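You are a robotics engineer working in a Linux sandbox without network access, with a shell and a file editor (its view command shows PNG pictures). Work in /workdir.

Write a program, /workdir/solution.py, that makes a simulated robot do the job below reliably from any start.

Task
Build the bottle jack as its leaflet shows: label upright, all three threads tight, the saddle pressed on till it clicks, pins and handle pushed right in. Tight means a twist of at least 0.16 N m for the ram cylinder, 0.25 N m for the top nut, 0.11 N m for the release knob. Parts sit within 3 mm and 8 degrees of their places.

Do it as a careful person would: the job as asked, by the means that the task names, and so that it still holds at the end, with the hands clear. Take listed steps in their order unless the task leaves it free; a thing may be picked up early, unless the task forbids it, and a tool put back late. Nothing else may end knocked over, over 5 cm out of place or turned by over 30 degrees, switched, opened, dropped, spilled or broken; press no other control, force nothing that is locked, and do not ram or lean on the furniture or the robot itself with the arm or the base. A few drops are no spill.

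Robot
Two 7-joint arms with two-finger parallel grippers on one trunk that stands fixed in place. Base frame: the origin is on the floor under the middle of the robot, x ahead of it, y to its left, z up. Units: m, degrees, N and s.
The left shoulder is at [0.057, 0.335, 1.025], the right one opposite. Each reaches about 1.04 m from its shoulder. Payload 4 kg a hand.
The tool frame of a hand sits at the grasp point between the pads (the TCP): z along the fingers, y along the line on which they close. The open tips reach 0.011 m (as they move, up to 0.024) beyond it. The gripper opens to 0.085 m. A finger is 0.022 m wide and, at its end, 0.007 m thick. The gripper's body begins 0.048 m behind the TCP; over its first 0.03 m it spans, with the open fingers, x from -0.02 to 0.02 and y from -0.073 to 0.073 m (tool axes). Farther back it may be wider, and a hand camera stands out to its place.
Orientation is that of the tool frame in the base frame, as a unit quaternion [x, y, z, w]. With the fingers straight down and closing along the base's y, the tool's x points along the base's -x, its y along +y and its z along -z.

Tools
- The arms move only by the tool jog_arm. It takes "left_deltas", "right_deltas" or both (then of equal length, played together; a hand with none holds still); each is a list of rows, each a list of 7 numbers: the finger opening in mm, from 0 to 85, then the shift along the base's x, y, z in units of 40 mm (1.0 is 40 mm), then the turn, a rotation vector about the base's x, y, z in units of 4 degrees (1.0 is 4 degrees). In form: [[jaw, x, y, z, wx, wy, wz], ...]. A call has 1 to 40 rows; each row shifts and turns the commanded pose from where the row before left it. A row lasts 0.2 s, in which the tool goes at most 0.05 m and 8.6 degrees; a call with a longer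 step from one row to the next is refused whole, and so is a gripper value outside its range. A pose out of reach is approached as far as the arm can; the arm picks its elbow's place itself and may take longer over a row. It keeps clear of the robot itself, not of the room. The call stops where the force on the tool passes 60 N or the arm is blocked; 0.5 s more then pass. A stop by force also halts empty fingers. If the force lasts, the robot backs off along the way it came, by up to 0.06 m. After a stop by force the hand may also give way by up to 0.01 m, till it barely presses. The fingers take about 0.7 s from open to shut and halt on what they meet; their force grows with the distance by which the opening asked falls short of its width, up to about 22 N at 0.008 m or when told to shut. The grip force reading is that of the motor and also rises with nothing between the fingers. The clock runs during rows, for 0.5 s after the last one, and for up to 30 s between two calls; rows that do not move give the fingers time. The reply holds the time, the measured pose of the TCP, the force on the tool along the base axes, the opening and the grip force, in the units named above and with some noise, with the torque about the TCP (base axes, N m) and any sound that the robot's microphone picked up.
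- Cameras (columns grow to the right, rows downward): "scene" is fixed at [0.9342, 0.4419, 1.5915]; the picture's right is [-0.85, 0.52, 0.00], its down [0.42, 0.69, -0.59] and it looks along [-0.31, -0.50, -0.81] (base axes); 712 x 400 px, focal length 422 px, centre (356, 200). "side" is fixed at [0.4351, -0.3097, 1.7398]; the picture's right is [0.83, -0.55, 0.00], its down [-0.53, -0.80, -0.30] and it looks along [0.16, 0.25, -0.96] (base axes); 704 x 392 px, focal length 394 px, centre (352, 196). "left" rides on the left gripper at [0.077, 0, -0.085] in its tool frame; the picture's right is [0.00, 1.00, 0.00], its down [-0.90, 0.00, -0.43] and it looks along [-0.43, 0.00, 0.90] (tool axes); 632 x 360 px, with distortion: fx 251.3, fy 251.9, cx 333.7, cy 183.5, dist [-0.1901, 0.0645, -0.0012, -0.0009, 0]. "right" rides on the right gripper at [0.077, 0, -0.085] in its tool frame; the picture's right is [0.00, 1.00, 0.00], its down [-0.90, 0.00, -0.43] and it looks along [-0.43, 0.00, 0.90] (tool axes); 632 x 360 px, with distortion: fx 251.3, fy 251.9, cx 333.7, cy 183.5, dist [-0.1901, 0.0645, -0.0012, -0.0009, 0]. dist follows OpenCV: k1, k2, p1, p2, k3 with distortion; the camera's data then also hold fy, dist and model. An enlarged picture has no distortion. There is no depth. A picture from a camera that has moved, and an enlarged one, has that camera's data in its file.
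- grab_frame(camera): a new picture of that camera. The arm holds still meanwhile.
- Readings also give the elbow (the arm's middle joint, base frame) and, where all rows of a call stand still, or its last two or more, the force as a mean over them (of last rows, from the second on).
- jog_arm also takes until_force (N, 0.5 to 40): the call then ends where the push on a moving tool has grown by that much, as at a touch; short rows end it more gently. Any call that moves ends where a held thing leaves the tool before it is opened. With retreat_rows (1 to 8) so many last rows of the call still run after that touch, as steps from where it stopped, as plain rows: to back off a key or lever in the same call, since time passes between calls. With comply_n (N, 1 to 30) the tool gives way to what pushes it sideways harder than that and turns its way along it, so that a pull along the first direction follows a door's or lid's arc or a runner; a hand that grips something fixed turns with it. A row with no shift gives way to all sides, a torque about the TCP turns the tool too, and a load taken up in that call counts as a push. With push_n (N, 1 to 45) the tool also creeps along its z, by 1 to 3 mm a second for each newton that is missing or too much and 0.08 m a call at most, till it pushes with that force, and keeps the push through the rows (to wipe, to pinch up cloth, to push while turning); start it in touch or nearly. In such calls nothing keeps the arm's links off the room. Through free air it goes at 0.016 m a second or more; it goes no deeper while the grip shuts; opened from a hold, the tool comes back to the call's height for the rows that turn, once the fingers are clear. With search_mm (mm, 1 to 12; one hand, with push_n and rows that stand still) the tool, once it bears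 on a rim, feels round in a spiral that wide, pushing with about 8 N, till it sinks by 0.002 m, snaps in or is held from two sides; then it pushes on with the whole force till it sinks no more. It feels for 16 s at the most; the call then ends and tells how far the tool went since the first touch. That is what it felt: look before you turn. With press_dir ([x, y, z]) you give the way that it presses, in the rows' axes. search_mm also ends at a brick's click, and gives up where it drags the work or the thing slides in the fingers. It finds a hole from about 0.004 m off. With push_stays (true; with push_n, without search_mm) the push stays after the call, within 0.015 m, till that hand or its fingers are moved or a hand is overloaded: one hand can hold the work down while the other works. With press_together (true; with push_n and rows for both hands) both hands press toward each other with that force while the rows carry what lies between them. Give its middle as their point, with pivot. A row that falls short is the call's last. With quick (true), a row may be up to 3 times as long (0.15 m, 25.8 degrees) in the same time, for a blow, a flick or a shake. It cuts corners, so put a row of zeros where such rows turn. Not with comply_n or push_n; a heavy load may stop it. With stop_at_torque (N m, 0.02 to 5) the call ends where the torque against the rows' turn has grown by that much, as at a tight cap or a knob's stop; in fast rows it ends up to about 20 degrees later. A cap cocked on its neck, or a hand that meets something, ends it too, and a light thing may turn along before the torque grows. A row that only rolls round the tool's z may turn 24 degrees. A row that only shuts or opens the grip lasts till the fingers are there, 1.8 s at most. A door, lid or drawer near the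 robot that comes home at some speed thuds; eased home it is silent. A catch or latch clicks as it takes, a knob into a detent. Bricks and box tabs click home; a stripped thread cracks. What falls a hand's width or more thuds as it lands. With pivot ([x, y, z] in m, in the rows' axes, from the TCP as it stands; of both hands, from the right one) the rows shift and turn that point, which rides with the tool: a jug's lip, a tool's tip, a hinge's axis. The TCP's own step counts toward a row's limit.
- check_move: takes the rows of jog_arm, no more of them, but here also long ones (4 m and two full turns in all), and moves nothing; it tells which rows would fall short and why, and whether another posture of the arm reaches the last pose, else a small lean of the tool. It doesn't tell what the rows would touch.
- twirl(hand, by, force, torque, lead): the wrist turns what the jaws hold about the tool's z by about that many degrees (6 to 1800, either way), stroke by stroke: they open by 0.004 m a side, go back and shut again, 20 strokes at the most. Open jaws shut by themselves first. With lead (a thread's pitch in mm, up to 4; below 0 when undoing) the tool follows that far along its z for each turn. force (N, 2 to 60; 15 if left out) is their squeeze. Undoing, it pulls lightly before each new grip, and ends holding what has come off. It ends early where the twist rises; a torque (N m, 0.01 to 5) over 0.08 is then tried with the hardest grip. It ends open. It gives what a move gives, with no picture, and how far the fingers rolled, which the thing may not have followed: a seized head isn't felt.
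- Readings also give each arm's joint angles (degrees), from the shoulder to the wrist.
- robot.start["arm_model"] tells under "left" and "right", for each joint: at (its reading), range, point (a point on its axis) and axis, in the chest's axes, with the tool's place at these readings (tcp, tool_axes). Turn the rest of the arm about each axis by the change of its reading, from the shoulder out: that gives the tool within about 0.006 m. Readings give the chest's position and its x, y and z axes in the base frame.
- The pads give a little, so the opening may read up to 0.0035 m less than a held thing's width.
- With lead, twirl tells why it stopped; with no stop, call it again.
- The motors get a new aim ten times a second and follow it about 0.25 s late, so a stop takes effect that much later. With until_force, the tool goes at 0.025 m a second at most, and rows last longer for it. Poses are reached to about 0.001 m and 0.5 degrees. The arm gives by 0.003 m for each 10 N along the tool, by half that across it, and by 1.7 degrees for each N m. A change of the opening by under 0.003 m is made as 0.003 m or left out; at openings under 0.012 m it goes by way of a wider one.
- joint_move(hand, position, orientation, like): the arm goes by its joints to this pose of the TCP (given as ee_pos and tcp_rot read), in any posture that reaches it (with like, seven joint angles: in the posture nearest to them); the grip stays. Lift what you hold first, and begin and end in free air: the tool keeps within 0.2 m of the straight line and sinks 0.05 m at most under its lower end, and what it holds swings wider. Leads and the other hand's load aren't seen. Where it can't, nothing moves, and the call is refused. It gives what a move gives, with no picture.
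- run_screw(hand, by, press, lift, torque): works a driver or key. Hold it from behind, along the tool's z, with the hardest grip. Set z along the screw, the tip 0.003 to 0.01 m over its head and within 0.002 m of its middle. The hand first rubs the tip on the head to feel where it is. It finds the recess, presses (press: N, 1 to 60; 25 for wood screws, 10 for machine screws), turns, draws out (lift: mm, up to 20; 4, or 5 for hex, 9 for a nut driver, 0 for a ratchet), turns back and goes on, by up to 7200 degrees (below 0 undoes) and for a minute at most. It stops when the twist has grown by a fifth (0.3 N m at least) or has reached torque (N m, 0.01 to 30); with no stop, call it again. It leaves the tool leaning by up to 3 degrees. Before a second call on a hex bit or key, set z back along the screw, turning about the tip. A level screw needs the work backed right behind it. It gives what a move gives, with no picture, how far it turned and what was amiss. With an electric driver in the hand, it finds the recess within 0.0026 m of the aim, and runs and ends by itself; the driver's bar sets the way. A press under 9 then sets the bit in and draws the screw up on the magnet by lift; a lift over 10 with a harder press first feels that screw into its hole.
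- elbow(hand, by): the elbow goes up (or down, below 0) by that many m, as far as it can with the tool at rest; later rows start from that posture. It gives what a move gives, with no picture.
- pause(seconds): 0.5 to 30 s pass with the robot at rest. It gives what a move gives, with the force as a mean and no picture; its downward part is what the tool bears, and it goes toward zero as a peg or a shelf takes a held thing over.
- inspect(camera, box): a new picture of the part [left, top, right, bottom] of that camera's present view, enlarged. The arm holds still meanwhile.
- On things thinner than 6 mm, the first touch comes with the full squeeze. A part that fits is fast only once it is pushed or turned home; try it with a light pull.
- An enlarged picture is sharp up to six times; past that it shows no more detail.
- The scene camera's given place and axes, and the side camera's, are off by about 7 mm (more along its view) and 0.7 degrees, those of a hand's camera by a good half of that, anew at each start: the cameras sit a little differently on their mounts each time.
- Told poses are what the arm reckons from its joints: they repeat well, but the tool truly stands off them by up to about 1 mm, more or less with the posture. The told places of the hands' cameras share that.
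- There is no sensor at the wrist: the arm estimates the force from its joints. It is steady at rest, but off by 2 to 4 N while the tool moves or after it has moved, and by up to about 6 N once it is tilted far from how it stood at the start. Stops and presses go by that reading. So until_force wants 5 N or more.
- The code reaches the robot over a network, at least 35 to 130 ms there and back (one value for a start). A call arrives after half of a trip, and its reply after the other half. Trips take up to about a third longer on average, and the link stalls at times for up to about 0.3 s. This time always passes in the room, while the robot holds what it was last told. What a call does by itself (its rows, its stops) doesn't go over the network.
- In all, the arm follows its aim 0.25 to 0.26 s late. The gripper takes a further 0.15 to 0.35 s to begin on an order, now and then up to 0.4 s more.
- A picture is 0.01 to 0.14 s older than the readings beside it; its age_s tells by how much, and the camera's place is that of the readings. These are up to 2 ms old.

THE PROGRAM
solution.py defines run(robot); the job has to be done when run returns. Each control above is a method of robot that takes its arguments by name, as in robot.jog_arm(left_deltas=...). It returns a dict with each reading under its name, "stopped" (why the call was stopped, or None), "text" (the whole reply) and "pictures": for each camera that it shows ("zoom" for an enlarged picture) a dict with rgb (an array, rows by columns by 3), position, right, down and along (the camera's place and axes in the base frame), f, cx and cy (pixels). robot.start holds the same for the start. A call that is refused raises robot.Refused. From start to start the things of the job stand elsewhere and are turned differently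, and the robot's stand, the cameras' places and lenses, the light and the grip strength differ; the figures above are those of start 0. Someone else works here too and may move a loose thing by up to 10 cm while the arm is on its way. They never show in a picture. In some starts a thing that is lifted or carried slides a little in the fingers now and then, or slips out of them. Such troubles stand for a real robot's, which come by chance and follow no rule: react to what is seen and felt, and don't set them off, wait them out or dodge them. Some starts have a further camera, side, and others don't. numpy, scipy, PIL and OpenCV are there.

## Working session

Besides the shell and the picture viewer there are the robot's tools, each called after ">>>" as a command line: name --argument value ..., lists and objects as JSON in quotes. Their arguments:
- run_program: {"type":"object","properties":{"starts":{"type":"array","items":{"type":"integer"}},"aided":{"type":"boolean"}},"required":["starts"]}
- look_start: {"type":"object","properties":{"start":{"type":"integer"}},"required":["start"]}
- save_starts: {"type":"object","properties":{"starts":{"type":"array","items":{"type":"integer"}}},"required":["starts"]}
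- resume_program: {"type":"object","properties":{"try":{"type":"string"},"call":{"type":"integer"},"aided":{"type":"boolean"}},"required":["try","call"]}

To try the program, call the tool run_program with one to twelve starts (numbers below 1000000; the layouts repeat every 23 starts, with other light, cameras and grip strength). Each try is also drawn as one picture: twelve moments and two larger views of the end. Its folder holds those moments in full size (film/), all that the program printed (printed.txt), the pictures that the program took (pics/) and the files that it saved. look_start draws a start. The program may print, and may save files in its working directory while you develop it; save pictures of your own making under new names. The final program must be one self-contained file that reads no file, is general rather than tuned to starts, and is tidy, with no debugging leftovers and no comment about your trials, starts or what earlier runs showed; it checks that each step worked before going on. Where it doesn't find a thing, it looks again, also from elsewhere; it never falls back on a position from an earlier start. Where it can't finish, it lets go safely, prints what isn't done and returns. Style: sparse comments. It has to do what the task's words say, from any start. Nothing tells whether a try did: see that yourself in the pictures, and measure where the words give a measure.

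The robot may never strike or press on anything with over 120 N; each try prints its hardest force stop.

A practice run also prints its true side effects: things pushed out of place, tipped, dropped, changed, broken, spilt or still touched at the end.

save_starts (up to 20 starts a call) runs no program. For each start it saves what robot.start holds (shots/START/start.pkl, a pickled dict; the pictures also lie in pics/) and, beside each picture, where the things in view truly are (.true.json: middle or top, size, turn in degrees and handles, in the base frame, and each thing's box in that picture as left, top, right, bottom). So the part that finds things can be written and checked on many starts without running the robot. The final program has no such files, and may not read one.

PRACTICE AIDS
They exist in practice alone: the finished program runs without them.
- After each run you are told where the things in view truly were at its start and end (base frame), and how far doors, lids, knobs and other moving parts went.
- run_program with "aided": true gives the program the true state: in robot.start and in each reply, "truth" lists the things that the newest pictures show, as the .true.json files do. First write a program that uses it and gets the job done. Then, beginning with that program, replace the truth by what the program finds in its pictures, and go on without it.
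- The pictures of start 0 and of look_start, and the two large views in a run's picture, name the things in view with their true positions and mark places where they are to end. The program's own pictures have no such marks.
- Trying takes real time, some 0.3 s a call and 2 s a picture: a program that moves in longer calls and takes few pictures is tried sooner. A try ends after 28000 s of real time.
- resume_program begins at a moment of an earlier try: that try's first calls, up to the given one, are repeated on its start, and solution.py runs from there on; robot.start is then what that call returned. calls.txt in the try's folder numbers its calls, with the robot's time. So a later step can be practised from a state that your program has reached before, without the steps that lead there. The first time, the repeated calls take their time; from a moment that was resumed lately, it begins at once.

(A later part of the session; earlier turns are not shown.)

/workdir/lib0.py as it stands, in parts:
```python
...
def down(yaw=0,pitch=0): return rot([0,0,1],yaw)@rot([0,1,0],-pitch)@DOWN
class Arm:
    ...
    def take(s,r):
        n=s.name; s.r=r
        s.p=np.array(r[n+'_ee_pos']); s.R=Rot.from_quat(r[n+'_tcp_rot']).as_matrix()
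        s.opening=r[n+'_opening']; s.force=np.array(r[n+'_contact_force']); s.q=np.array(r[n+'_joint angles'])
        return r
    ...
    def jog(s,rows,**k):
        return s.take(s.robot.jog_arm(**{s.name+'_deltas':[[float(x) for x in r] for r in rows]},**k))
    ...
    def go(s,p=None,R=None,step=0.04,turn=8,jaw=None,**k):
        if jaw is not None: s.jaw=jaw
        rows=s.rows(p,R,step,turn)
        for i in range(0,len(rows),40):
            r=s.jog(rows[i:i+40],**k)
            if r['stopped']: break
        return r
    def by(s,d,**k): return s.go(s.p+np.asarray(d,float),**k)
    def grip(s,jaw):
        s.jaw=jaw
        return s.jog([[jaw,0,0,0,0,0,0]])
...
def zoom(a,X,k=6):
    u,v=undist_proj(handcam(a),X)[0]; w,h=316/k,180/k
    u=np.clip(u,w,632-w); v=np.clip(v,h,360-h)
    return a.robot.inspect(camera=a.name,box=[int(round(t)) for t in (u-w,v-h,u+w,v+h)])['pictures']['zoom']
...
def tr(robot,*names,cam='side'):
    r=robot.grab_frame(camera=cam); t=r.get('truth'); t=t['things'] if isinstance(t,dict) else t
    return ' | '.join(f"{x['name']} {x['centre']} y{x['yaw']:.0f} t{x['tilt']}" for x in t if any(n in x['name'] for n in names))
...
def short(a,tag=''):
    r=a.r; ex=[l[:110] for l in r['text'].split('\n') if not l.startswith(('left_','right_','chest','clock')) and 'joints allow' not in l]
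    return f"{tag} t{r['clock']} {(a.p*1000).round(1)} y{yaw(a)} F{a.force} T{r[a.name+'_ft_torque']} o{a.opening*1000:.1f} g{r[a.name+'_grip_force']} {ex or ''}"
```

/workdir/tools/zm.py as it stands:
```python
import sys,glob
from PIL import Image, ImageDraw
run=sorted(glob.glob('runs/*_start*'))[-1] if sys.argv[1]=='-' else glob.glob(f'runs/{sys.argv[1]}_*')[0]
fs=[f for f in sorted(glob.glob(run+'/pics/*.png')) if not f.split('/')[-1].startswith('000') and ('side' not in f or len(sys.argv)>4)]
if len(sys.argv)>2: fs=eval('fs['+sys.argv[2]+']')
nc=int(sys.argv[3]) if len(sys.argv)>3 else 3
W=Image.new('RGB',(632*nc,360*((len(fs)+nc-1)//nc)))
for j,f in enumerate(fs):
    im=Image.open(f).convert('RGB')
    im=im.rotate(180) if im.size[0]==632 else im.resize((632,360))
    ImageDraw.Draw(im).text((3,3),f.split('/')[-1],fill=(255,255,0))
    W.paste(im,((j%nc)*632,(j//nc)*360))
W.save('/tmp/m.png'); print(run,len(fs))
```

View /tmp/m.png

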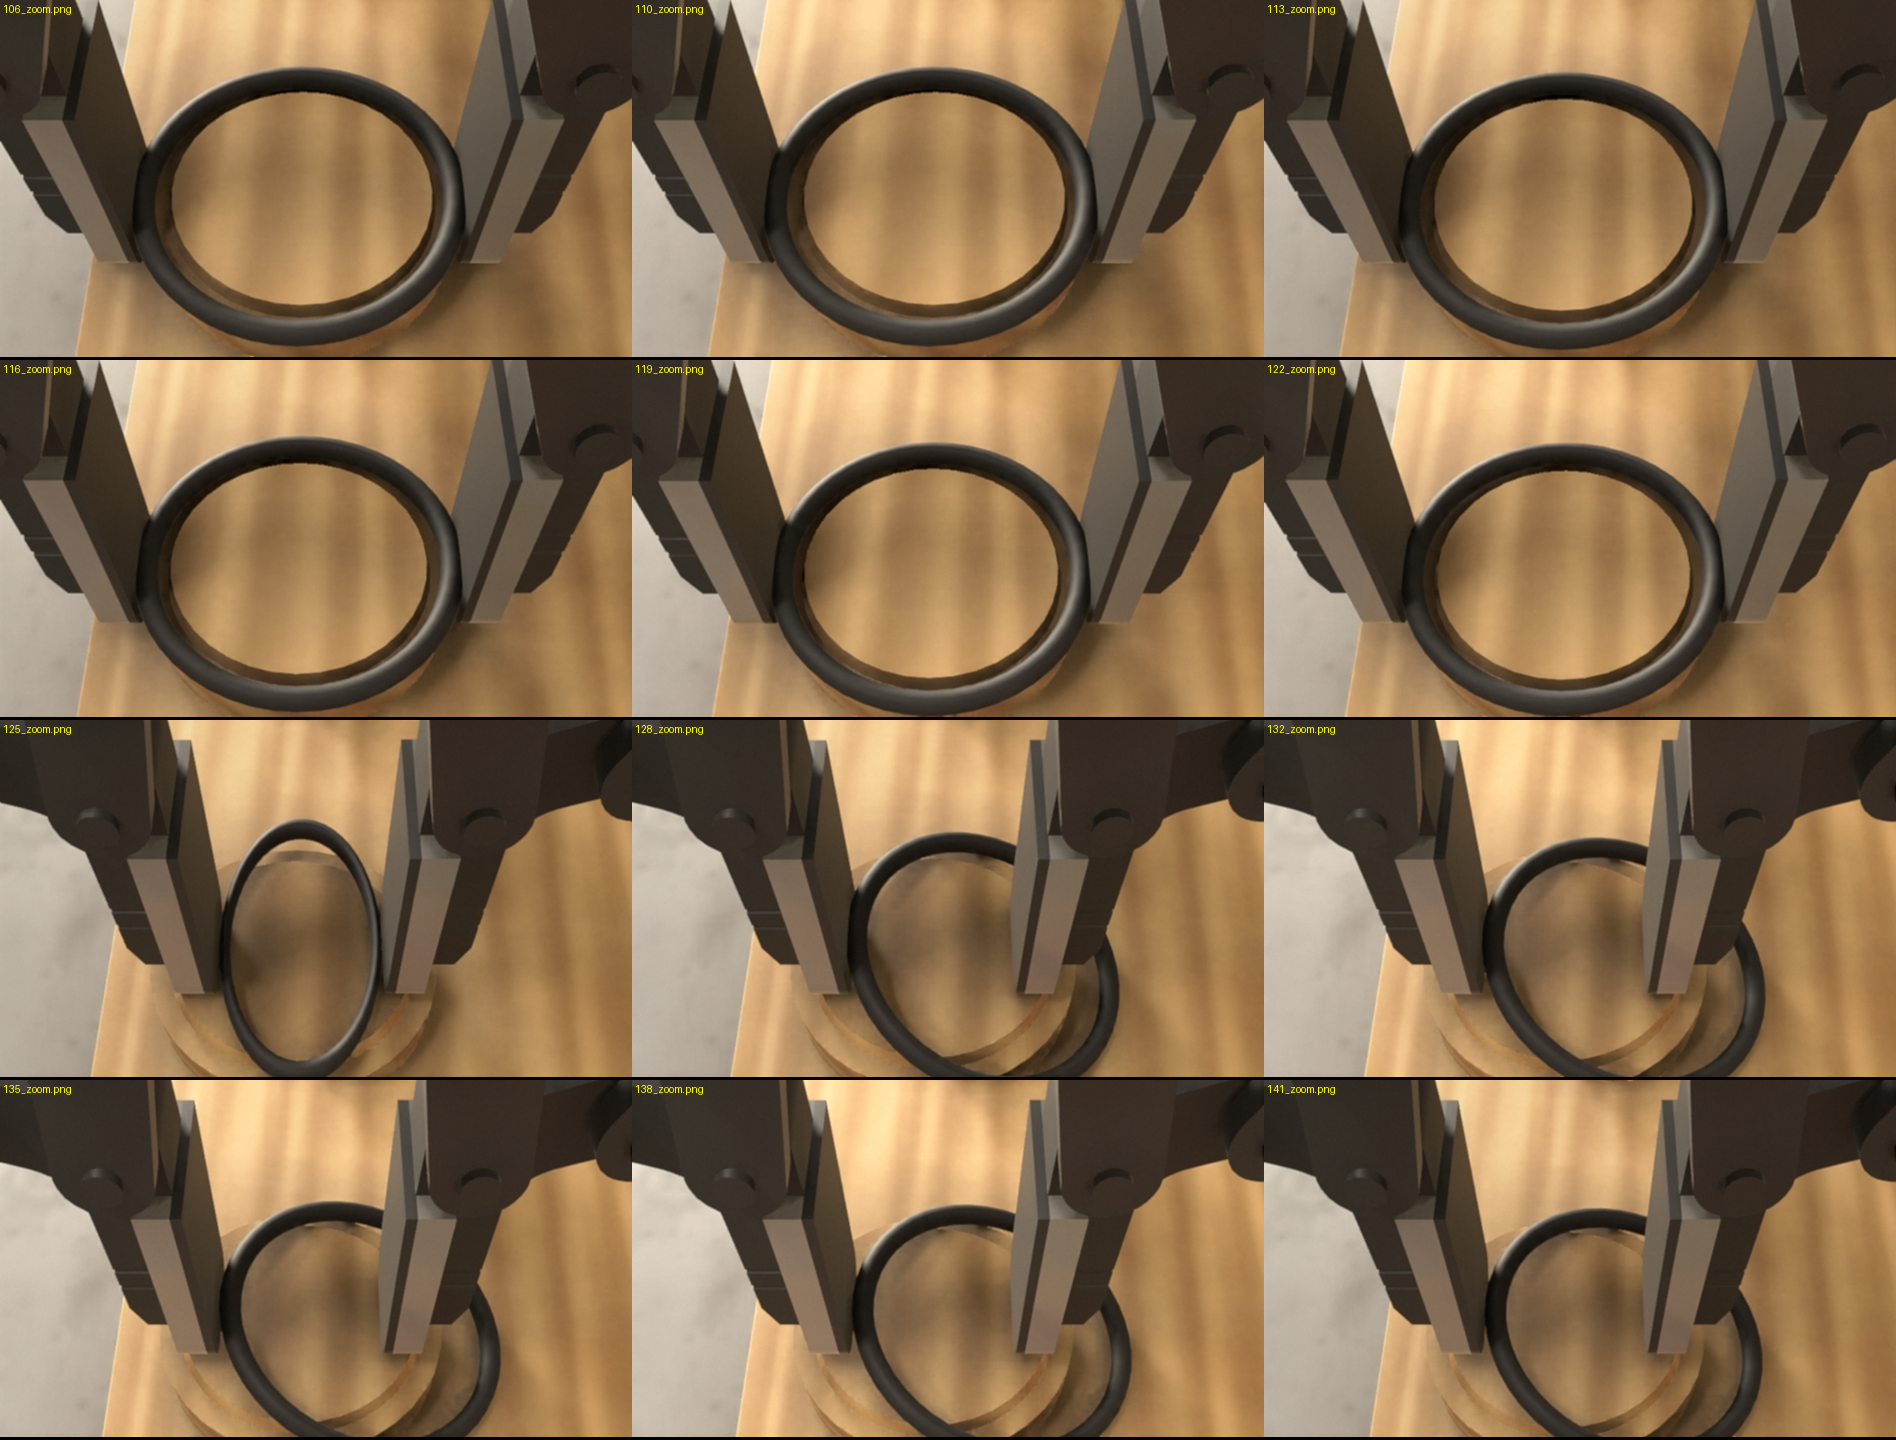

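```bash
cd /workdir; cat > /tmp/e.py <<'EOF'
def run(robot):
    A=Arm(robot,'right'); L=Arm(robot,'left')
    for c,w,name,tz in (([0.633,0.124],56,'o-ring',20),([0.643,0.219],33.5,'wiper',23.4)):
        L.go([c[0],c[1],0.95],down(0),jaw=w+12)
        L.go([c[0],c[1],0.80]); 
        for sq in (3,6):
            L.go([c[0],c[1],0.762+tz/1000],step=0.005,jaw=w+12)
            L.grip(w+4); L.grip(w-sq); print(short(L,'grip'),tr(robot,name)); zoom(L,L.p-[0,0,.015],3)
            for i in range(4):
                L.jog([[w-sq,0,0,0.003/0.04,0,0,0],[w-sq,0,0,0,0,0,0],[w-sq,0,0,0,0,0,0]]); print(short(L,'up'),tr(robot,name))
            zoom(L,L.p-[0,0,.015],3)
            L.by([0,0,0.03]); print(short(L,'UP'),tr(robot,name)); zoom(L,L.p-[0,0,.015],3)
            L.by([0,0,-0.035],step=0.005);L.grip(w+12)
        L.go([c[0],c[1],0.95])
EOF
cat lib0.py /tmp/e.py > solution.py
```

```text
(no output)
```

>>> run_program --starts '[0]' --aided true

```text
start 0: the program ran to its end; ended at 63 s after 82 calls; force stops 0; side effects: none; picture: runs/016_start0/film.png
truly, at the start (base frame, m): tank o-ring middle [0.633, 0.124, 0.769], turned -89.0 degrees; oil tank middle [0.703, 0.334, 0.79], turned 72.0 degrees; jack ram middle [0.731, 0.223, 0.82], turned -89.0 degrees; wiper ring middle [0.643, 0.219, 0.769], turned -89.0 degrees; pump plunger middle [0.639, -0.215, 0.786], turned -71.0 degrees; pump lever middle [0.58, -0.02, 0.753], turned 108.0 degrees; clevis pin middle [0.525, -0.258, 0.775], turned -71.0 degrees; clevis pin middle [0.544, -0.313, 0.775], turned -71.0 degrees; jack handle middle [0.645, -0.351, 0.778], turned 19.0 degrees; ram cylinder middle [0.503, 0.049, 0.756], turned -70.0 degrees; top nut middle [0.725, 0.131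, 0.771], turned -89.0 degrees; jack saddle middle [0.696, -0.196, 0.758], turned -71.0 degrees; release knob middle [0.859, -0.004, 0.753], turned -24.0 degrees; o-ring carton middle [0.559, 0.426, 0.75], turned -4.0 degrees; jack parts board middle [0.724, 0.171, 0.755], turned -89.0 degrees; paste tin middle [0.659, 0.426, 0.749], turned -90.0 degrees
truly, at the end (base frame, m): tank o-ring middle [0.632, 0.128, 0.77], turned -89.0 degrees; oil tank middle [0.703, 0.334, 0.79], turned 72.0 degrees; jack ram middle [0.731, 0.223, 0.82], turned -89.0 degrees; wiper ring middle [0.644, 0.21, 0.768], turned -90.0 degrees; pump plunger middle [0.639, -0.215, 0.786], turned -71.0 degrees; pump lever middle [0.58, -0.02, 0.753], turned 108.0 degrees; clevis pin middle [0.525, -0.258, 0.775], turned -71.0 degrees; clevis pin middle [0.544, -0.313, 0.775], turned -71.0 degrees; jack handle middle [0.645, -0.351, 0.778], turned 19.0 degrees; ram cylinder middle [0.503, 0.049, 0.756], turned -70.0 degrees; top nut middle [0.724, 0.131, 0.771], turned -89.0 degrees; jack saddle middle [0.696, -0.196, 0.758], turned -71.0 degrees; release knob middle [0.859, -0.004, 0.753], turned -24.0 degrees; jack parts board middle [0.724, 0.171, 0.755], turned -89.0 degrees; paste tin middle [0.659, 0.426, 0.749], turned -90.0 degrees; o-ring carton middle [0.559, 0.426, 0.75], turned -4.0 degrees
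, -0.02] o52.4 g3.3 ['stopped in row 3 (left hand): the held thing left the tool; the commanded pose is now the measured one'] tank o-ring [0.633, 0.125, 0.771] y-88 t6
up t23.5 [633.8 124.7 791.1] y0.0 F[1.1 0.8 0.6] T[-0.12, 0.15, -0.01] o49.6 g0.0 ['stopped in row 3 (left hand): the held thing left the tool; the commanded pose is now the measured one'] tank o-ring [0.632, 0.128, 0.77] y-89 t3
up t24.8 [633.7 124.9 794.7] y0.0 F[ 0.5  0.8 -0.4] T[-0.07, 0.1, -0.04] o49.6 g0.1  tank o-ring [0.632, 0.128, 0.77] y-89 t4
up t26.1 [633.6 124.8 797.2] y0.0 F[ 0.2  0.2 -0.2] T[-0.06, -0.08, 0.01] o49.6 g0.1  tank o-ring [0.632, 0.128, 0.77] y-89 t4
UP t27.1 [633.7 125.  827.3] y0.0 F[ 2.3 -0.2 -1.3] T[0.02, 0.24, 0.12] o49.6 g0.0  tank o-ring [0.632, 0.128, 0.77] y-89 t4
grip t37.9 [643.5 218.8 786.5] y0.0 F[ 1.3 -0.2  0.3] T[0.07, 0.12, 0.04] o33.6 g4.6  wiper ring [0.643, 0.219, 0.769] y-89 t0
up t39.2 [643.  218.9 788.6] y0.0 F[ 1.3 -0.4 -0.8] T[0.14, 0.13, -0.06] o33.3 g4.6  wiper ring [0.642, 0.219, 0.769] y-89 t0
up t40.4 [642.9 218.8 792.6] y0.0 F[ 2.   0.4 -0.4] T[0.05, 0.32, -0.02] o30.8 g0.3 ['stopped in row 3 (left hand): the held thing left the tool; the commanded pose is now the measured one'] wiper ring [0.642, 0.219, 0.769] y-89 t0
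up t41.6 [642.8 219.  795.6] y0.0 F[ 1.7 -0.3 -1.1] T[0.17, 0.21, -0.04] o30.8 g0.1  wiper ring [0.642, 0.219, 0.769] y-89 t0
up t42.9 [643.6 218.7 798.7] y0.0 F[ 2.4 -0.3 -0.9] T[0.02, 0.29, 0.11] o30.8 g0.0  wiper ring [0.642, 0.219, 0.769] y-89 t0
UP t44.0 [643.2 218.8 829.1] y0.0 F[ 0.1  0.2 -0.8] T[-0.01, -0.09, -0.08] o30.8 g0.1  wiper ring [0.642, 0.219, 0.769] y-89 t0
grip t51.1 [643.3 219.  785.4] y0.0 F[1.7 1.  0.7] T[-0.06, 0.15, 0.05] o33.3 g13.0  wiper ring [0.642, 0.219, 0.769] y-89 t0
up t53.2 [643.4 218.9 789.3] y0.0 F[ 0.6 -0.2  2. ] T[0.06, 0.07, -0.01] o33.3 g12.5  wiper ring [0.642, 0.219, 0.769] y-89 t1
up t54.7 [643.2 219.1 791. ] y0.0 F[ 1.7 -0.8 -0.5] T[0.12, 0.27, 0.02] o26.8 g0.1 ['stopped in row 3 (left hand): the held thing left the tool; the commanded pose is now the measured one'] wiper ring [0.644, 0.212, 0.769] y-90 t28
up t55.9 [643.1 219.2 793.9] y0.0 F[ 0.9 -0.6 -1.1] T[0.12, 0.0, -0.05] o26.8 g0.0  wiper ring [0.644, 0.21, 0.768] y-90 t32
up t57.2 [643.3 219.3 796.9] y0.0 F[ 1.5 -0.3 -0.5] T[0.11, 0.21, 0.02] o26.8 g0.1  wiper ring [0.644, 0.21, 0.768] y-90 t32
UP t58.2 [643.9 219.6 827.5] y0.0 F[1.  1.3 0.7] T[-0.14, 0.08, -0.03] o26.8 g0.0  wiper ring [0.644, 0.21, 0.768] y-90 t32
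```

```bash
cd /workdir; cut -c1-250 runs/016*/printed.txt | sed 's/stopped in row . (left hand): the //; s/; the commanded pose is now the measured one//'; python3 tools/zm.py -
```

```text
grip t7.5 [633.1 124.5 783. ] y0.1 F[ 1.2 -0.5  1. ] T[-0.07, 0.05, 0.1] o56.4 g4.9  tank o-ring [0.633, 0.125, 0.769] y-89 t0
up t8.7 [632.8 124.5 785.7] y0.1 F[ 1.4 -0.1  1.1] T[0.02, 0.05, 0.04] o54.7 g2.5 ['held thing left the tool'] tank o-ring [0.633, 0.125, 0.769] y-89 t0
up t9.8 [633.1 124.6 789.5] y0.1 F[1.5 0.  1.5] T[0.05, 0.13, 0.02] o53.6 g0.6 ['held thing left the tool'] tank o-ring [0.633, 0.125, 0.769] y-89 t0
up t11.0 [633.  124.4 792.7] y0.1 F[1.5 0.  0. ] T[0.07, 0.16, 0.03] o53.2 g0.0  tank o-ring [0.633, 0.125, 0.769] y-89 t0
up t12.3 [632.9 124.5 795.3] y0.1 F[ 1.1 -0.2 -0.3] T[0.1, 0.03, 0.06] o53.2 g0.1  tank o-ring [0.633, 0.125, 0.769] y-89 t0
UP t13.3 [632.9 124.5 825.9] y0.1 F[1.7 0.3 0.1] T[0.07, 0.17, 0.03] o53.2 g0.0  tank o-ring [0.633, 0.125, 0.769] y-89 t0
grip t20.2 [633.2 124.1 782.5] y0.1 F[1.2 0.6 2. ] T[-0.05, 0.07, -0.07] o56.4 g12.9  tank o-ring [0.633, 0.124, 0.769] y-89 t0
up t22.4 [634.1 124.2 788.3] y0.0 F[1.5 0.3 0.7] T[-0.03, 0.13, -0.02] o52.4 g3.3 ['held thing left the tool'] tank o-ring [0.633, 0.125, 0.771] y-88 t6
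up t23.5 [633.8 124.7 791.1] y0.0 F[1.1 0.8 0.6] T[-0.12, 0.15, -0.01] o49.6 g0.0 ['held thing left the tool'] tank o-ring [0.632, 0.128, 0.77] y-89 t3
up t24.8 [633.7 124.9 794.7] y0.0 F[ 0.5  0.8 -0.4] T[-0.07, 0.1, -0.04] o49.6 g0.1  tank o-ring [0.632, 0.128, 0.77] y-89 t4
up t26.1 [633.6 124.8 797.2] y0.0 F[ 0.2  0.2 -0.2] T[-0.06, -0.08, 0.01] o49.6 g0.1  tank o-ring [0.632, 0.128, 0.77] y-89 t4
UP t27.1 [633.7 125.  827.3] y0.0 F[ 2.3 -0.2 -1.3] T[0.02, 0.24, 0.12] o49.6 g0.0  tank o-ring [0.632, 0.128, 0.77] y-89 t4
grip t37.9 [643.5 218.8 786.5] y0.0 F[ 1.3 -0.2  0.3] T[0.07, 0.12, 0.04] o33.6 g4.6  wiper ring [0.643, 0.219, 0.769] y-89 t0
up t39.2 [643.  218.9 788.6] y0.0 F[ 1.3 -0.4 -0.8] T[0.14, 0.13, -0.06] o33.3 g4.6  wiper ring [0.642, 0.219, 0.769] y-89 t0
up t40.4 [642.9 218.8 792.6] y0.0 F[ 2.   0.4 -0.4] T[0.05, 0.32, -0.02] o30.8 g0.3 ['held thing left the tool'] wiper ring [0.642, 0.219, 0.769] y-89 t0
up t41.6 [642.8 219.  795.6] y0.0 F[ 1.7 -0.3 -1.1] T[0.17, 0.21, -0.04] o30.8 g0.1  wiper ring [0.642, 0.219, 0.769] y-89 t0
up t42.9 [643.6 218.7 798.7] y0.0 F[ 2.4 -0.3 -0.9] T[0.02, 0.29, 0.11] o30.8 g0.0  wiper ring [0.642, 0.219, 0.769] y-89 t0
UP t44.0 [643.2 218.8 829.1] y0.0 F[ 0.1  0.2 -0.8] T[-0.01, -0.09, -0.08] o30.8 g0.1  wiper ring [0.642, 0.219, 0.769] y-89 t0
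grip t51.1 [643.3 219.  785.4] y0.0 F[1.7 1.  0.7] T[-0.06, 0.15, 0.05] o33.3 g13.0  wiper ring [0.642, 0.219, 0.769] y-89 t0
up t53.2 [643.4 218.9 789.3] y0.0 F[ 0.6 -0.2  2. ] T[0.06, 0.07, -0.01] o33.3 g12.5  wiper ring [0.642, 0.219, 0.769] y-89 t1
up t54.7 [643.2 219.1 791. ] y0.0 F[ 1.7 -0.8 -0.5] T[0.12, 0.27, 0.02] o26.8 g0.1 ['held thing left the tool'] wiper ring [0.644, 0.212, 0.769] y-90 t28
up t55.9 [643.1 219.2 793.9] y0.0 F[ 0.9 -0.6 -1.1] T[0.12, 0.0, -0.05] o26.8 g0.0  wiper ring [0.644, 0.21, 0.768] y-90 t32
up t57.2 [643.3 219.3 796.9] y0.0 F[ 1.5 -0.3 -0.5] T[0.11, 0.21, 0.02] o26.8 g0.1  wiper ring [0.644, 0.21, 0.768] y-90 t32
UP t58.2 [643.9 219.6 827.5] y0.0 F[1.  1.3 0.7] T[-0.14, 0.08, -0.03] o26.8 g0.0  wiper ring [0.644, 0.21, 0.768] y-90 t32
runs/016_start0 12
```

View /tmp/m.png

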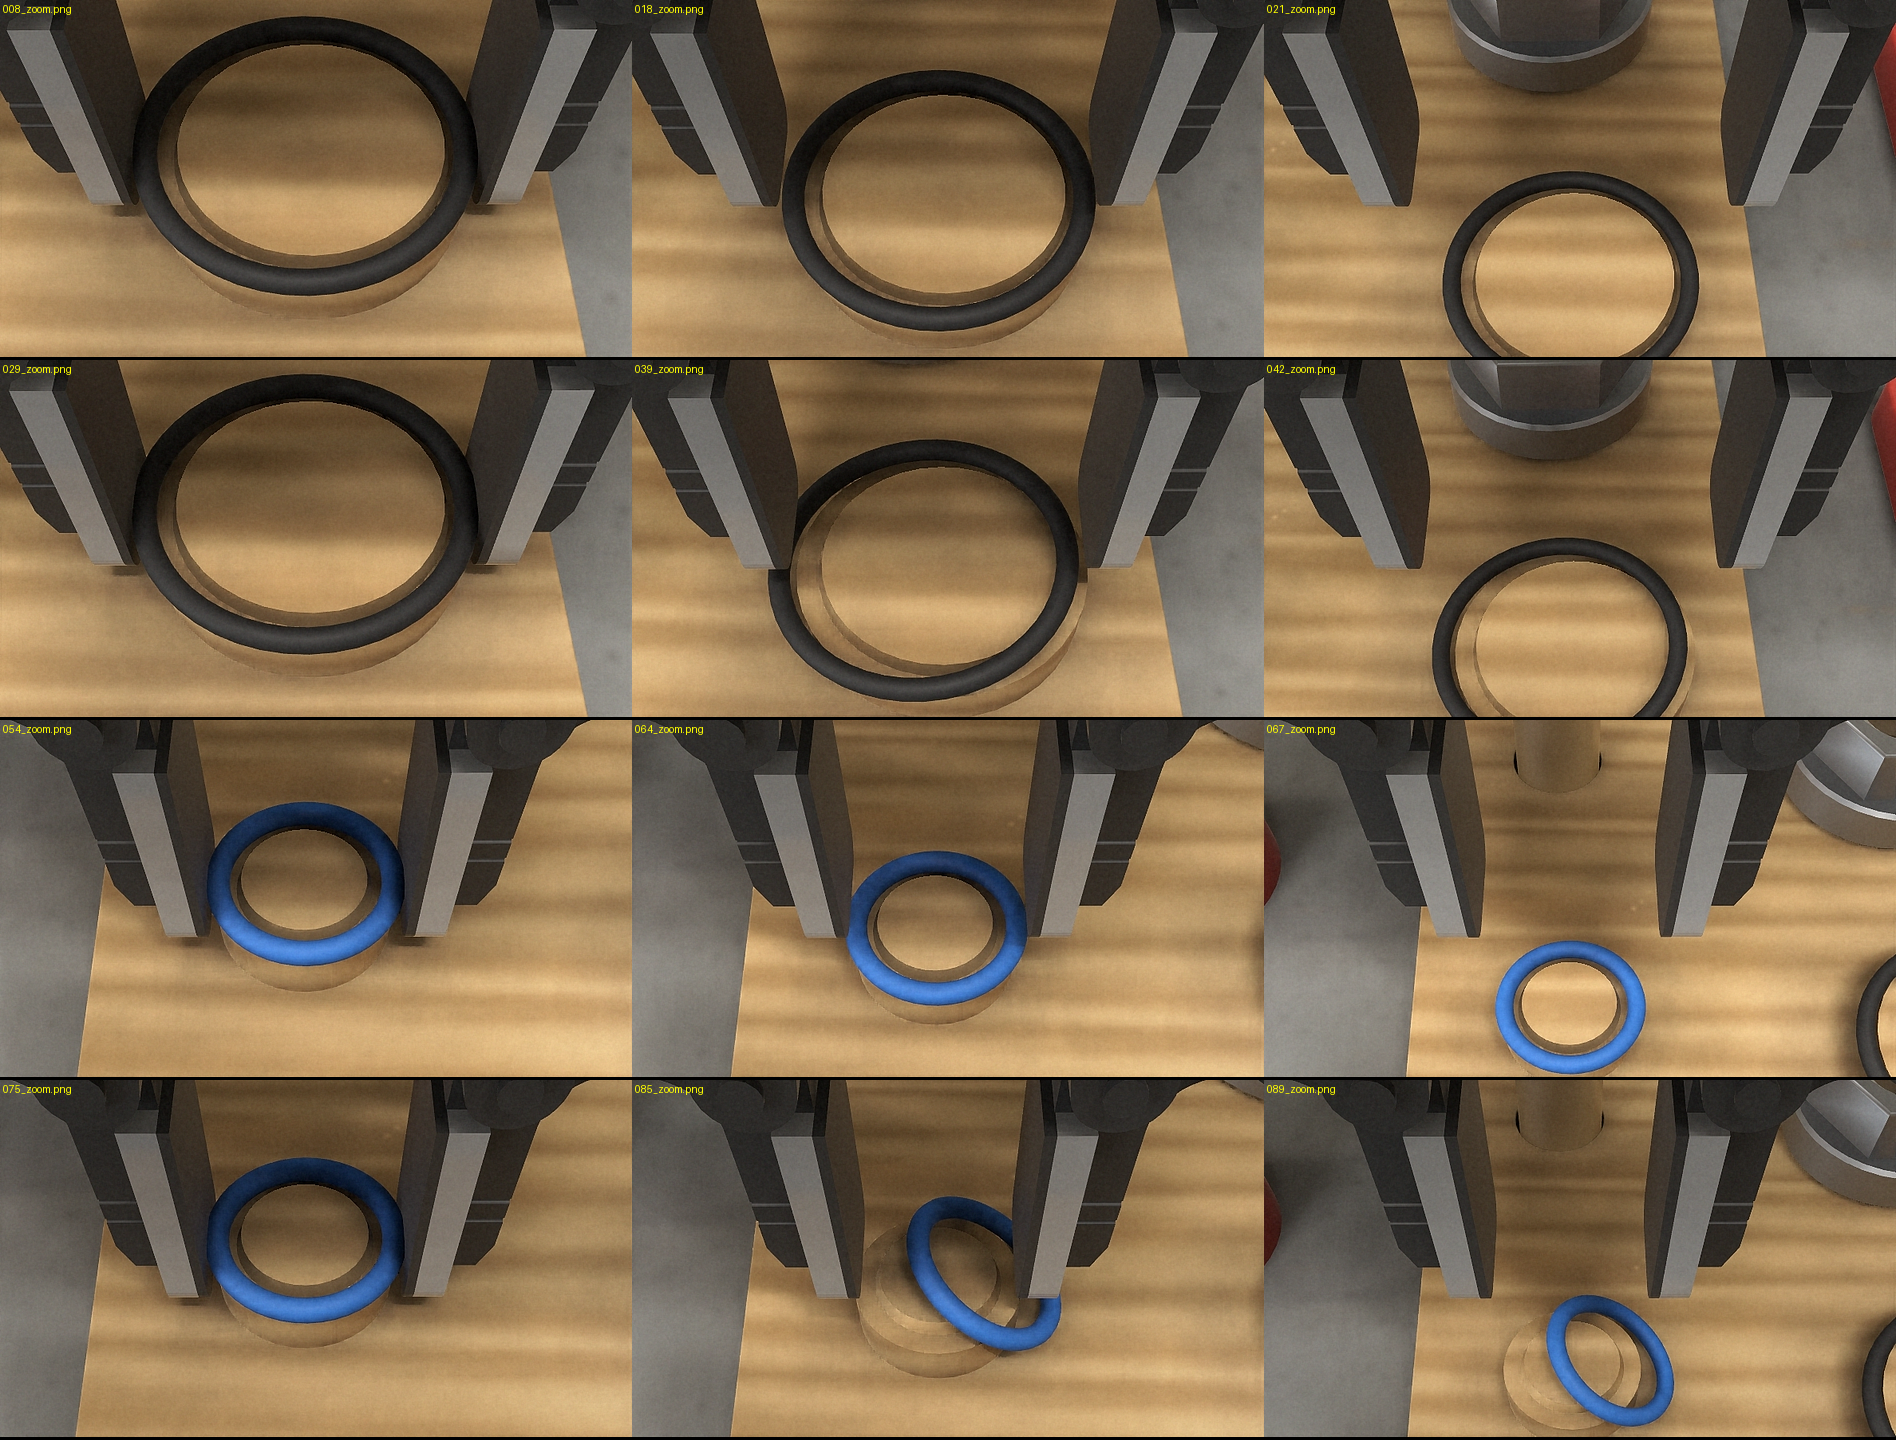

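```bash
cd /workdir; cat > /tmp/e.py <<'EOF'
def run(robot):
    A=Arm(robot,'right'); L=Arm(robot,'left')
    for c,w,name,tz in (([0.633,0.124],56,'o-ring',20),([0.643,0.219],33.3,'wiper',23.4)):
        L.go([c[0],c[1],0.95],down(0),jaw=w+12)
        L.go([c[0],c[1],0.80]); 
        for sq,zt,step in ((1,0.760,0.02),(3,0.760,0.02),(3,0.763,0.04),(3,0.766,0.02),(3,0.767,0.02),(6,0.760,0.04),(10,0.760,0.04)):
            L.go([c[0],c[1],0.80],jaw=w+12);L.go([c[0],c[1],zt+tz/1000],step=0.005)
            L.grip(w+4); L.grip(w-sq); print(sq,zt,short(L,'grip'),tr(robot,name))
            L.by([0,0,0.04],step=step); print('   ',short(L,'UP'),tr(robot,name)); zoom(L,L.p-[0,0,.015],3)
            L.go([c[0],c[1],0.775+tz/1000],step=0.005);L.grip(w+12)
        L.go([c[0],c[1],0.95])
EOF
cat lib0.py /tmp/e.py > solution.py; cat > tools/pr.sh <<'EOF'
f=$(ls -d /workdir/runs/*_start* | tail -1)
cut -c1-${1:-260} $f/printed.txt | sed -E 's/stopped in row ([0-9]+) \((left|right) hand\): the /r\1 /; s/; the commanded pose.*\]/]/; s/force on the tool changed by as much as was asked/touch/; s/stopped: the twist at the wrist//'
EOF
```

```text
(no output)
```

>>> run_program --starts '[0]' --aided true

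```text
start 0: the program ran to its end; ended at 135 s after 146 calls; force stops 0; side effects: none; picture: runs/017_start0/film.png
truly, at the start (base frame, m): tank o-ring middle [0.633, 0.124, 0.769], turned -89.0 degrees; oil tank middle [0.703, 0.334, 0.79], turned 72.0 degrees; jack ram middle [0.731, 0.223, 0.82], turned -89.0 degrees; wiper ring middle [0.643, 0.219, 0.769], turned -89.0 degrees; pump plunger middle [0.639, -0.215, 0.786], turned -71.0 degrees; pump lever middle [0.58, -0.02, 0.753], turned 108.0 degrees; clevis pin middle [0.525, -0.258, 0.775], turned -71.0 degrees; clevis pin middle [0.544, -0.313, 0.775], turned -71.0 degrees; jack handle middle [0.645, -0.351, 0.778], turned 19.0 degrees; ram cylinder middle [0.503, 0.049, 0.756], turned -70.0 degrees; top nut middle [0.725, 0.131, 0.771], turned -89.0 degrees; jack saddle middle [0.696, -0.196, 0.758], turned -71.0 degrees; release knob middle [0.859, -0.004, 0.753], turned -24.0 degrees; o-ring carton middle [0.559, 0.426, 0.75], turned -4.0 degrees; jack parts board middle [0.724, 0.171, 0.755], turned -89.0 degrees; paste tin middle [0.659, 0.426, 0.749], turned -90.0 degrees
truly, at the end (base frame, m): tank o-ring middle [0.641, 0.126, 0.768], turned -86.0 degrees; oil tank middle [0.703, 0.334, 0.79], turned 72.0 degrees; jack ram middle [0.73, 0.225, 0.821], turned -91.0 degrees; wiper ring middle [0.647, 0.214, 0.767], turned -122.0 degrees; pump plunger middle [0.639, -0.215, 0.786], turned -71.0 degrees; pump lever middle [0.58, -0.02, 0.753], turned 108.0 degrees; clevis pin middle [0.525, -0.258, 0.775], turned -71.0 degrees; clevis pin middle [0.544, -0.313, 0.775], turned -71.0 degrees; jack handle middle [0.645, -0.351, 0.778], turned 19.0 degrees;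 ram cylinder middle [0.503, 0.049, 0.756], turned -70.0 degrees; top nut middle [0.723, 0.132, 0.771], turned -89.0 degrees; jack saddle middle [0.696, -0.196, 0.758], turned -71.0 degrees; release knob middle [0.859, -0.004, 0.753], turned -24.0 degrees; jack parts board middle [0.721, 0.172, 0.755], turned -90.0 degrees; paste tin middle [0.659, 0.426, 0.749], turned -90.0 degrees; o-ring carton middle [0.559, 0.426, 0.75], turned -4.0 degrees
-0.9  1.5  2.4] T[0.33, 0.15, -0.04] o53.6 g21.6  tank o-ring [0.632, 0.125, 0.775] y-89 t13
    UP t63.8 [632.6 124.4 820.2] y-0.1 F[ 1.6  0.2 -7.7] T[-0.06, 0.13, -0.21] o53.6 g21.8  tank o-ring [0.633, 0.124, 0.811] y-89 t10
1 0.76 grip t77.6 [642.3 218.3 784.9] y0.1 F[ 0.2 -0.2  1.5] T[-0.06, -0.02, 0.03] o33.3 g1.1  wiper ring [0.642, 0.218, 0.769] y-88 t1
    UP t79.0 [642.6 218.8 824.6] y0.1 F[ 0.6 -0.3 -0.6] T[0.03, -0.01, 0.0] o33.3 g0.5  wiper ring [0.642, 0.219, 0.805] y-88 t0
3 0.76 grip t86.5 [642.9 219.  783.4] y0.1 F[0.8 0.  0.8] T[0.04, 0.08, -0.02] o33.3 g6.2  wiper ring [0.643, 0.219, 0.77] y-88 t4
    UP t87.7 [643.3 219.  820.9] y0.1 F[ 0.2  0.  -0.2] T[-0.06, -0.16, 0.05] o30.0 g0.1 ['stopped in row 3 (left hand): the held thing left the tool; the commanded pose is now the measured one'] wiper ring [0.643, 0.219, 0.769] y-90 t0
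3 0.763 grip t95.0 [642.8 219.4 786.2] y0.1 F[ 1.2  1.  -0.3] T[-0.04, 0.13, 0.07] o33.6 g5.6  wiper ring [0.643, 0.22, 0.769] y-90 t0
    UP t96.0 [642.  219.2 827.1] y0.1 F[1.  0.4 0.4] T[0.04, 0.09, -0.07] o30.0 g0.1 ['stopped in row 2 (left hand): the held thing left the tool; the commanded pose is now the measured one'] wiper ring [0.643, 0.219, 0.769] y-90 t0
3 0.766 grip t103.1 [643.1 218.7 789.2] y0.1 F[1.1 0.6 0.1] T[0.0, 0.12, -0.12] o33.6 g6.1  wiper ring [0.643, 0.219, 0.769] y-90 t0
    UP t104.2 [643.4 219.1 824.1] y0.1 F[ 1.4  0.4 -1.4] T[-0.05, 0.21, -0.17] o30.0 g0.0 ['stopped in row 3 (left hand): the held thing left the tool; the commanded pose is now the measured one'] wiper ring [0.643, 0.219, 0.769] y-90 t0
3 0.767 grip t111.3 [643.1 218.7 792.3] y0.1 F[1.6 0.2 2.8] T[-0.24, 0.13, 0.07] o30.8 g1.5  wiper ring [0.644, 0.219, 0.772] y-96 t12
    UP t112.7 [643.  219.1 831.4] y0.1 F[ 1.6 -0.1 -0.2] T[0.09, 0.17, 0.04] o30.0 g0.1  wiper ring [0.644, 0.22, 0.77] y-95 t4
6 0.76 grip t120.8 [643.2 219.  783.4] y0.1 F[1.3 0.5 0.8] T[0.07, 0.2, 0.09] o33.3 g13.3  wiper ring [0.644, 0.219, 0.77] y-95 t4
    UP t121.8 [643.4 219.3 824.4] y0.0 F[0.5 0.1 0.6] T[-0.02, -0.08, 0.11] o26.4 g0.0 ['stopped in row 2 (left hand): the held thing left the tool; the commanded pose is now the measured one'] wiper ring [0.644, 0.218, 0.77] y-100 t9
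10 0.76 grip t130.1 [643.1 219.6 783.5] y0.1 F[ 1.1 -0.6  2.2] T[0.12, 0.09, -0.09] o32.9 g21.9  wiper ring [0.647, 0.22, 0.77] y-107 t12
    UP t131.7 [642.6 219.2 822.9] y0.1 F[ 1.3 -0.3 -8.6] T[0.09, 0.12, -0.09] o31.2 g21.8  wiper ring [0.645, 0.22, 0.806] y-112 t14
```

```bash
cd /workdir; sh tools/pr.sh | head -16
```

```text
1 0.76 grip t8.1 [633.3 123.6 780.6] y0.1 F[1.2 0.7 0.2] T[-0.09, 0.14, 0.17] o56.0 g1.3  tank o-ring [0.633, 0.124, 0.769] y-89 t0
    UP t9.4 [633.1 123.6 820.6] y0.1 F[ 1.6 -0.2 -0.3] T[0.09, 0.18, 0.03] o55.7 g0.9  tank o-ring [0.633, 0.124, 0.805] y-89 t0
3 0.76 grip t17.3 [633.3 124.2 779.8] y0.1 F[0.  0.1 1.5] T[0.04, 0.02, 0.05] o56.0 g5.8  tank o-ring [0.633, 0.124, 0.769] y-89 t0
    UP t18.5 [633.  124.5 817.2] y0.1 F[ 0.8 -0.3 -0.3] T[0.09, 0.14, -0.05] o52.8 g0.1 ['r3 held thing left the tool] y-88 t0
3 0.763 grip t25.9 [632.6 124.7 782.6] y0.1 F[0.6 0.6 0.9] T[0.02, -0.03, 0.04] o56.4 g6.0  tank o-ring [0.634, 0.125, 0.769] y-88 t0
    UP t26.9 [633.  124.7 823.5] y0.1 F[ 2.2  0.6 -1.2] T[-0.19, 0.12, 0.1] o52.8 g0.0 ['r2 held thing left the tool] y-88 t0
3 0.766 grip t34.4 [632.5 124.7 784.7] y0.0 F[0.8 0.1 1.3] T[0.0, 0.12, 0.01] o56.4 g6.4  tank o-ring [0.633, 0.125, 0.769] y-88 t0
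    UP t35.5 [633.2 124.2 819.9] y0.0 F[ 1.1  0.3 -0.6] T[0.08, 0.18, -0.09] o52.8 g0.1 ['r3 held thing left the tool] y-88 t0
3 0.767 grip t43.4 [633.6 124.3 787.5] y0.0 F[ 3.  -0.7  1.9] T[0.01, 0.24, 0.04] o56.0 g4.1  tank o-ring [0.632, 0.125, 0.769] y-88 t1
    UP t44.5 [634.4 125.1 821.1] y0.0 F[0.9 1.2 1.4] T[-0.23, -0.03, -0.03] o53.6 g0.0 ['r3 held thing left the tool] y-88 t1
6 0.76 grip t52.9 [633.6 123.6 780.4] y0.0 F[1.7 1.5 0.9] T[-0.21, 0.23, 0.07] o56.0 g13.2  tank o-ring [0.632, 0.124, 0.769] y-90 t0
    UP t53.9 [633.7 123.9 820.8] y0.0 F[1.3 0.1 0.3] T[0.03, 0.07, 0.05] o49.2 g0.0 ['r2 held thing left the tool] y-91 t3
10 0.76 grip t62.7 [632.1 124.7 780.5] y0.1 F[-0.9  1.5  2.4] T[0.33, 0.15, -0.04] o53.6 g21.6  tank o-ring [0.632, 0.125, 0.775] y-89 t13
    UP t63.8 [632.6 124.4 820.2] y-0.1 F[ 1.6  0.2 -7.7] T[-0.06, 0.13, -0.21] o53.6 g21.8  tank o-ring [0.633, 0.124, 0.811] y-89 t10
1 0.76 grip t77.6 [642.3 218.3 784.9] y0.1 F[ 0.2 -0.2  1.5] T[-0.06, -0.02, 0.03] o33.3 g1.1  wiper ring [0.642, 0.218, 0.769] y-88 t1
    UP t79.0 [642.6 218.8 824.6] y0.1 F[ 0.6 -0.3 -0.6] T[0.03, -0.01, 0.0] o33.3 g0.5  wiper ring [0.642, 0.219, 0.805] y-88 t0
```

```bash
cd /workdir; cat > /tmp/e.py <<'EOF'
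def run(robot):
    A=Arm(robot,'right'); L=Arm(robot,'left')
    for c,w,name,tz in (([0.633,0.124],56,'o-ring',20),([0.643,0.219],33.3,'wiper',23.4)):
        L.go([c[0],c[1],0.95],down(0),jaw=w+12)
        L.go([c[0],c[1],0.80]); 
        for sq,zt,step in ((1,0.760,0.02),(0.5,0.760,0.005),(1.5,0.760,0.02)):
            L.go([c[0],c[1],0.80],jaw=w+12);L.go([c[0],c[1],zt+tz/1000],step=0.005)
            L.grip(w+4); L.grip(w-sq); print(sq,zt,short(L,'grip'),tr(robot,name))
            L.by([0,0,0.015],step=step); print('   ',short(L,'UP'),tr(robot,name)); zoom(L,L.p-[0,0,.015],3)
            for t in (1,2,8):
                L.take(robot.pause(seconds=t)); print('   ',L.opening,L.r['left_grip_force'],tr(robot,name))
            zoom(L,L.p-[0,0,.015],3)
            L.go([c[0],c[1],0.769+tz/1000],step=0.005);L.grip(w+12)
        L.go([c[0],c[1],0.95])
EOF
cat lib0.py /tmp/e.py > solution.py; sed -i 's/; the commanded pose.\*\\\]\/\]\//; the commanded pose[^]]*\\]\/]\//' tools/pr.sh; cat tools/pr.sh
```

```text
f=$(ls -d /workdir/runs/*_start* | tail -1)
cut -c1-${1:-260} $f/printed.txt | sed -E 's/stopped in row ([0-9]+) \((left|right) hand\): the /r\1 /; s/; the commanded pose[^]]*\]/]/; s/force on the tool changed by as much as was asked/touch/; s/stopped: the twist at the wrist//'
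```

>>> run_program --starts '[0]' --aided true

```text
start 0: the program ran to its end; ended at 138 s after 108 calls; force stops 0; side effects: none; picture: runs/018_start0/film.png
truly, at the start (base frame, m): tank o-ring middle [0.633, 0.124, 0.769], turned -89.0 degrees; oil tank middle [0.703, 0.334, 0.79], turned 72.0 degrees; jack ram middle [0.731, 0.223, 0.82], turned -89.0 degrees; wiper ring middle [0.643, 0.219, 0.769], turned -89.0 degrees; pump plunger middle [0.639, -0.215, 0.786], turned -71.0 degrees; pump lever middle [0.58, -0.02, 0.753], turned 108.0 degrees; clevis pin middle [0.525, -0.258, 0.775], turned -71.0 degrees; clevis pin middle [0.544, -0.313, 0.775], turned -71.0 degrees; jack handle middle [0.645, -0.351, 0.778], turned 19.0 degrees; ram cylinder middle [0.503, 0.049, 0.756], turned -70.0 degrees; top nut middle [0.725, 0.131, 0.771], turned -89.0 degrees; jack saddle middle [0.696, -0.196, 0.758], turned -71.0 degrees; release knob middle [0.859, -0.004, 0.753], turned -24.0 degrees; o-ring carton middle [0.559, 0.426, 0.75], turned -4.0 degrees; jack parts board middle [0.724, 0.171, 0.755], turned -89.0 degrees; paste tin middle [0.659, 0.426, 0.749], turned -90.0 degrees
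truly, at the end (base frame, m): tank o-ring middle [0.633, 0.125, 0.769], turned -89.0 degrees; oil tank middle [0.703, 0.334, 0.79], turned 72.0 degrees; jack ram middle [0.731, 0.223, 0.82], turned -89.0 degrees; wiper ring middle [0.643, 0.219, 0.769], turned -70.0 degrees; pump plunger middle [0.639, -0.215, 0.786], turned -71.0 degrees; pump lever middle [0.58, -0.02, 0.753], turned 108.0 degrees; clevis pin middle [0.525, -0.258, 0.775], turned -71.0 degrees; clevis pin middle [0.544, -0.313, 0.775], turned -71.0 degrees; jack handle middle [0.645, -0.351, 0.778], turned 19.0 degrees; ram cylinder middle [0.503, 0.049, 0.756], turned -70.0 degrees; top nut middle [0.725, 0.131, 0.771], turned -89.0 degrees; jack saddle middle [0.696, -0.196, 0.758], turned -71.0 degrees; release knob middle [0.859, -0.004, 0.753], turned -24.0 degrees; jack parts board middle [0.724, 0.171, 0.755], turned -89.0 degrees; paste tin middle [0.659, 0.426, 0.749], turned -90.0 degrees; o-ring carton middle [0.559, 0.426, 0.75], turned -4.0 degrees
 -0.05, 0.17] o55.7 g0.9  tank o-ring [0.633, 0.123, 0.779] y-89 t0
    0.0557 0.6 tank o-ring [0.633, 0.124, 0.779] y-89 t0
    0.0557 0.5 tank o-ring [0.633, 0.124, 0.779] y-89 t0
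    0.0557 0.6 tank o-ring [0.633, 0.124, 0.779] y-89 t0
0.5 0.76 grip t29.2 [633.  124.  779.7] y0.1 F[1.1 0.8 1.1] T[0.03, 0.05, 0.04] o56.0 g0.9  tank o-ring [0.633, 0.124, 0.769] y-89 t0
    UP t30.6 [633.  123.8 795.7] y0.1 F[1.  0.1 0.4] T[0.07, 0.06, 0.06] o56.0 g0.6  tank o-ring [0.633, 0.124, 0.781] y-89 t0
    0.056 1.1 tank o-ring [0.633, 0.124, 0.78] y-89 t0
    0.056 0.4 tank o-ring [0.633, 0.124, 0.78] y-89 t0
    0.056 0.5 tank o-ring [0.633, 0.124, 0.78] y-89 t0
1.5 0.76 grip t50.9 [633.2 123.3 779.7] y0.1 F[0.6 0.9 0.3] T[-0.02, -0.05, 0.0] o56.0 g2.0  tank o-ring [0.632, 0.123, 0.769] y-89 t0
    UP t51.7 [632.6 123.3 794.9] y0.1 F[1.4 0.7 0.7] T[0.0, 0.22, -0.04] o55.3 g1.0  tank o-ring [0.632, 0.124, 0.779] y-89 t0
    0.0553 1.0 tank o-ring [0.632, 0.124, 0.779] y-89 t0
    0.0553 0.4 tank o-ring [0.632, 0.124, 0.779] y-89 t0
    0.0553 0.7 tank o-ring [0.632, 0.124, 0.779] y-89 t0
1 0.76 grip t77.0 [643.7 219.4 783. ] y0.1 F[0.9 0.1 1.3] T[-0.03, 0.04, -0.01] o33.3 g2.7  wiper ring [0.643, 0.22, 0.769] y-88 t0
    UP t77.9 [643.6 219.  798. ] y0.1 F[1.5 0.5 1.1] T[-0.09, 0.16, -0.01] o32.5 g0.3  wiper ring [0.643, 0.219, 0.779] y-88 t0
    0.0325 0.4 wiper ring [0.643, 0.219, 0.778] y-88 t0
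    0.0325 0.4 wiper ring [0.643, 0.219, 0.778] y-88 t0
    0.0325 0.2 wiper ring [0.643, 0.219, 0.778] y-88 t0
0.5 0.76 grip t97.7 [643.2 219.5 783.8] y0.1 F[ 1.8 -0.2  1. ] T[0.18, 0.27, 0.11] o33.3 g0.7  wiper ring [0.642, 0.22, 0.769] y-89 t0
    UP t99.1 [643.9 219.  799.7] y-0.0 F[ 0.4  0.1 -0.5] T[-0.04, 0.08, -0.04] o33.3 g0.3  wiper ring [0.643, 0.219, 0.785] y-89 t0
    0.0333 0.3 wiper ring [0.643, 0.219, 0.785] y-89 t0
    0.0333 0.4 wiper ring [0.643, 0.219, 0.785] y-89 t0
    0.0333 1.2 wiper ring [0.643, 0.219, 0.785] y-89 t0
1.5 0.76 grip t118.7 [643.  218.6 783.3] y0.1 F[0.2 1.1 0.6] T[-0.12, 0.08, 0.06] o33.3 g8.0  wiper ring [0.643, 0.219, 0.769] y-69 t0
    UP t119.7 [643.  219.3 798.5] y0.0 F[ 0.7  0.5 -1.2] T[-0.02, 0.0, -0.1] o29.6 g1.7 ['stopped in row 1 (left hand): the held thing left the tool; the commanded pose is now the measured one'] wiper ring [0.643, 0.219, 0.769] y-70 t0
    0.0312 0.0 wiper ring [0.643, 0.219, 0.769] y-70 t0
    0.0312 0.1 wiper ring [0.643, 0.219, 0.769] y-70 t0
    0.0312 0.2 wiper ring [0.643, 0.219, 0.769] y-70 t0
```

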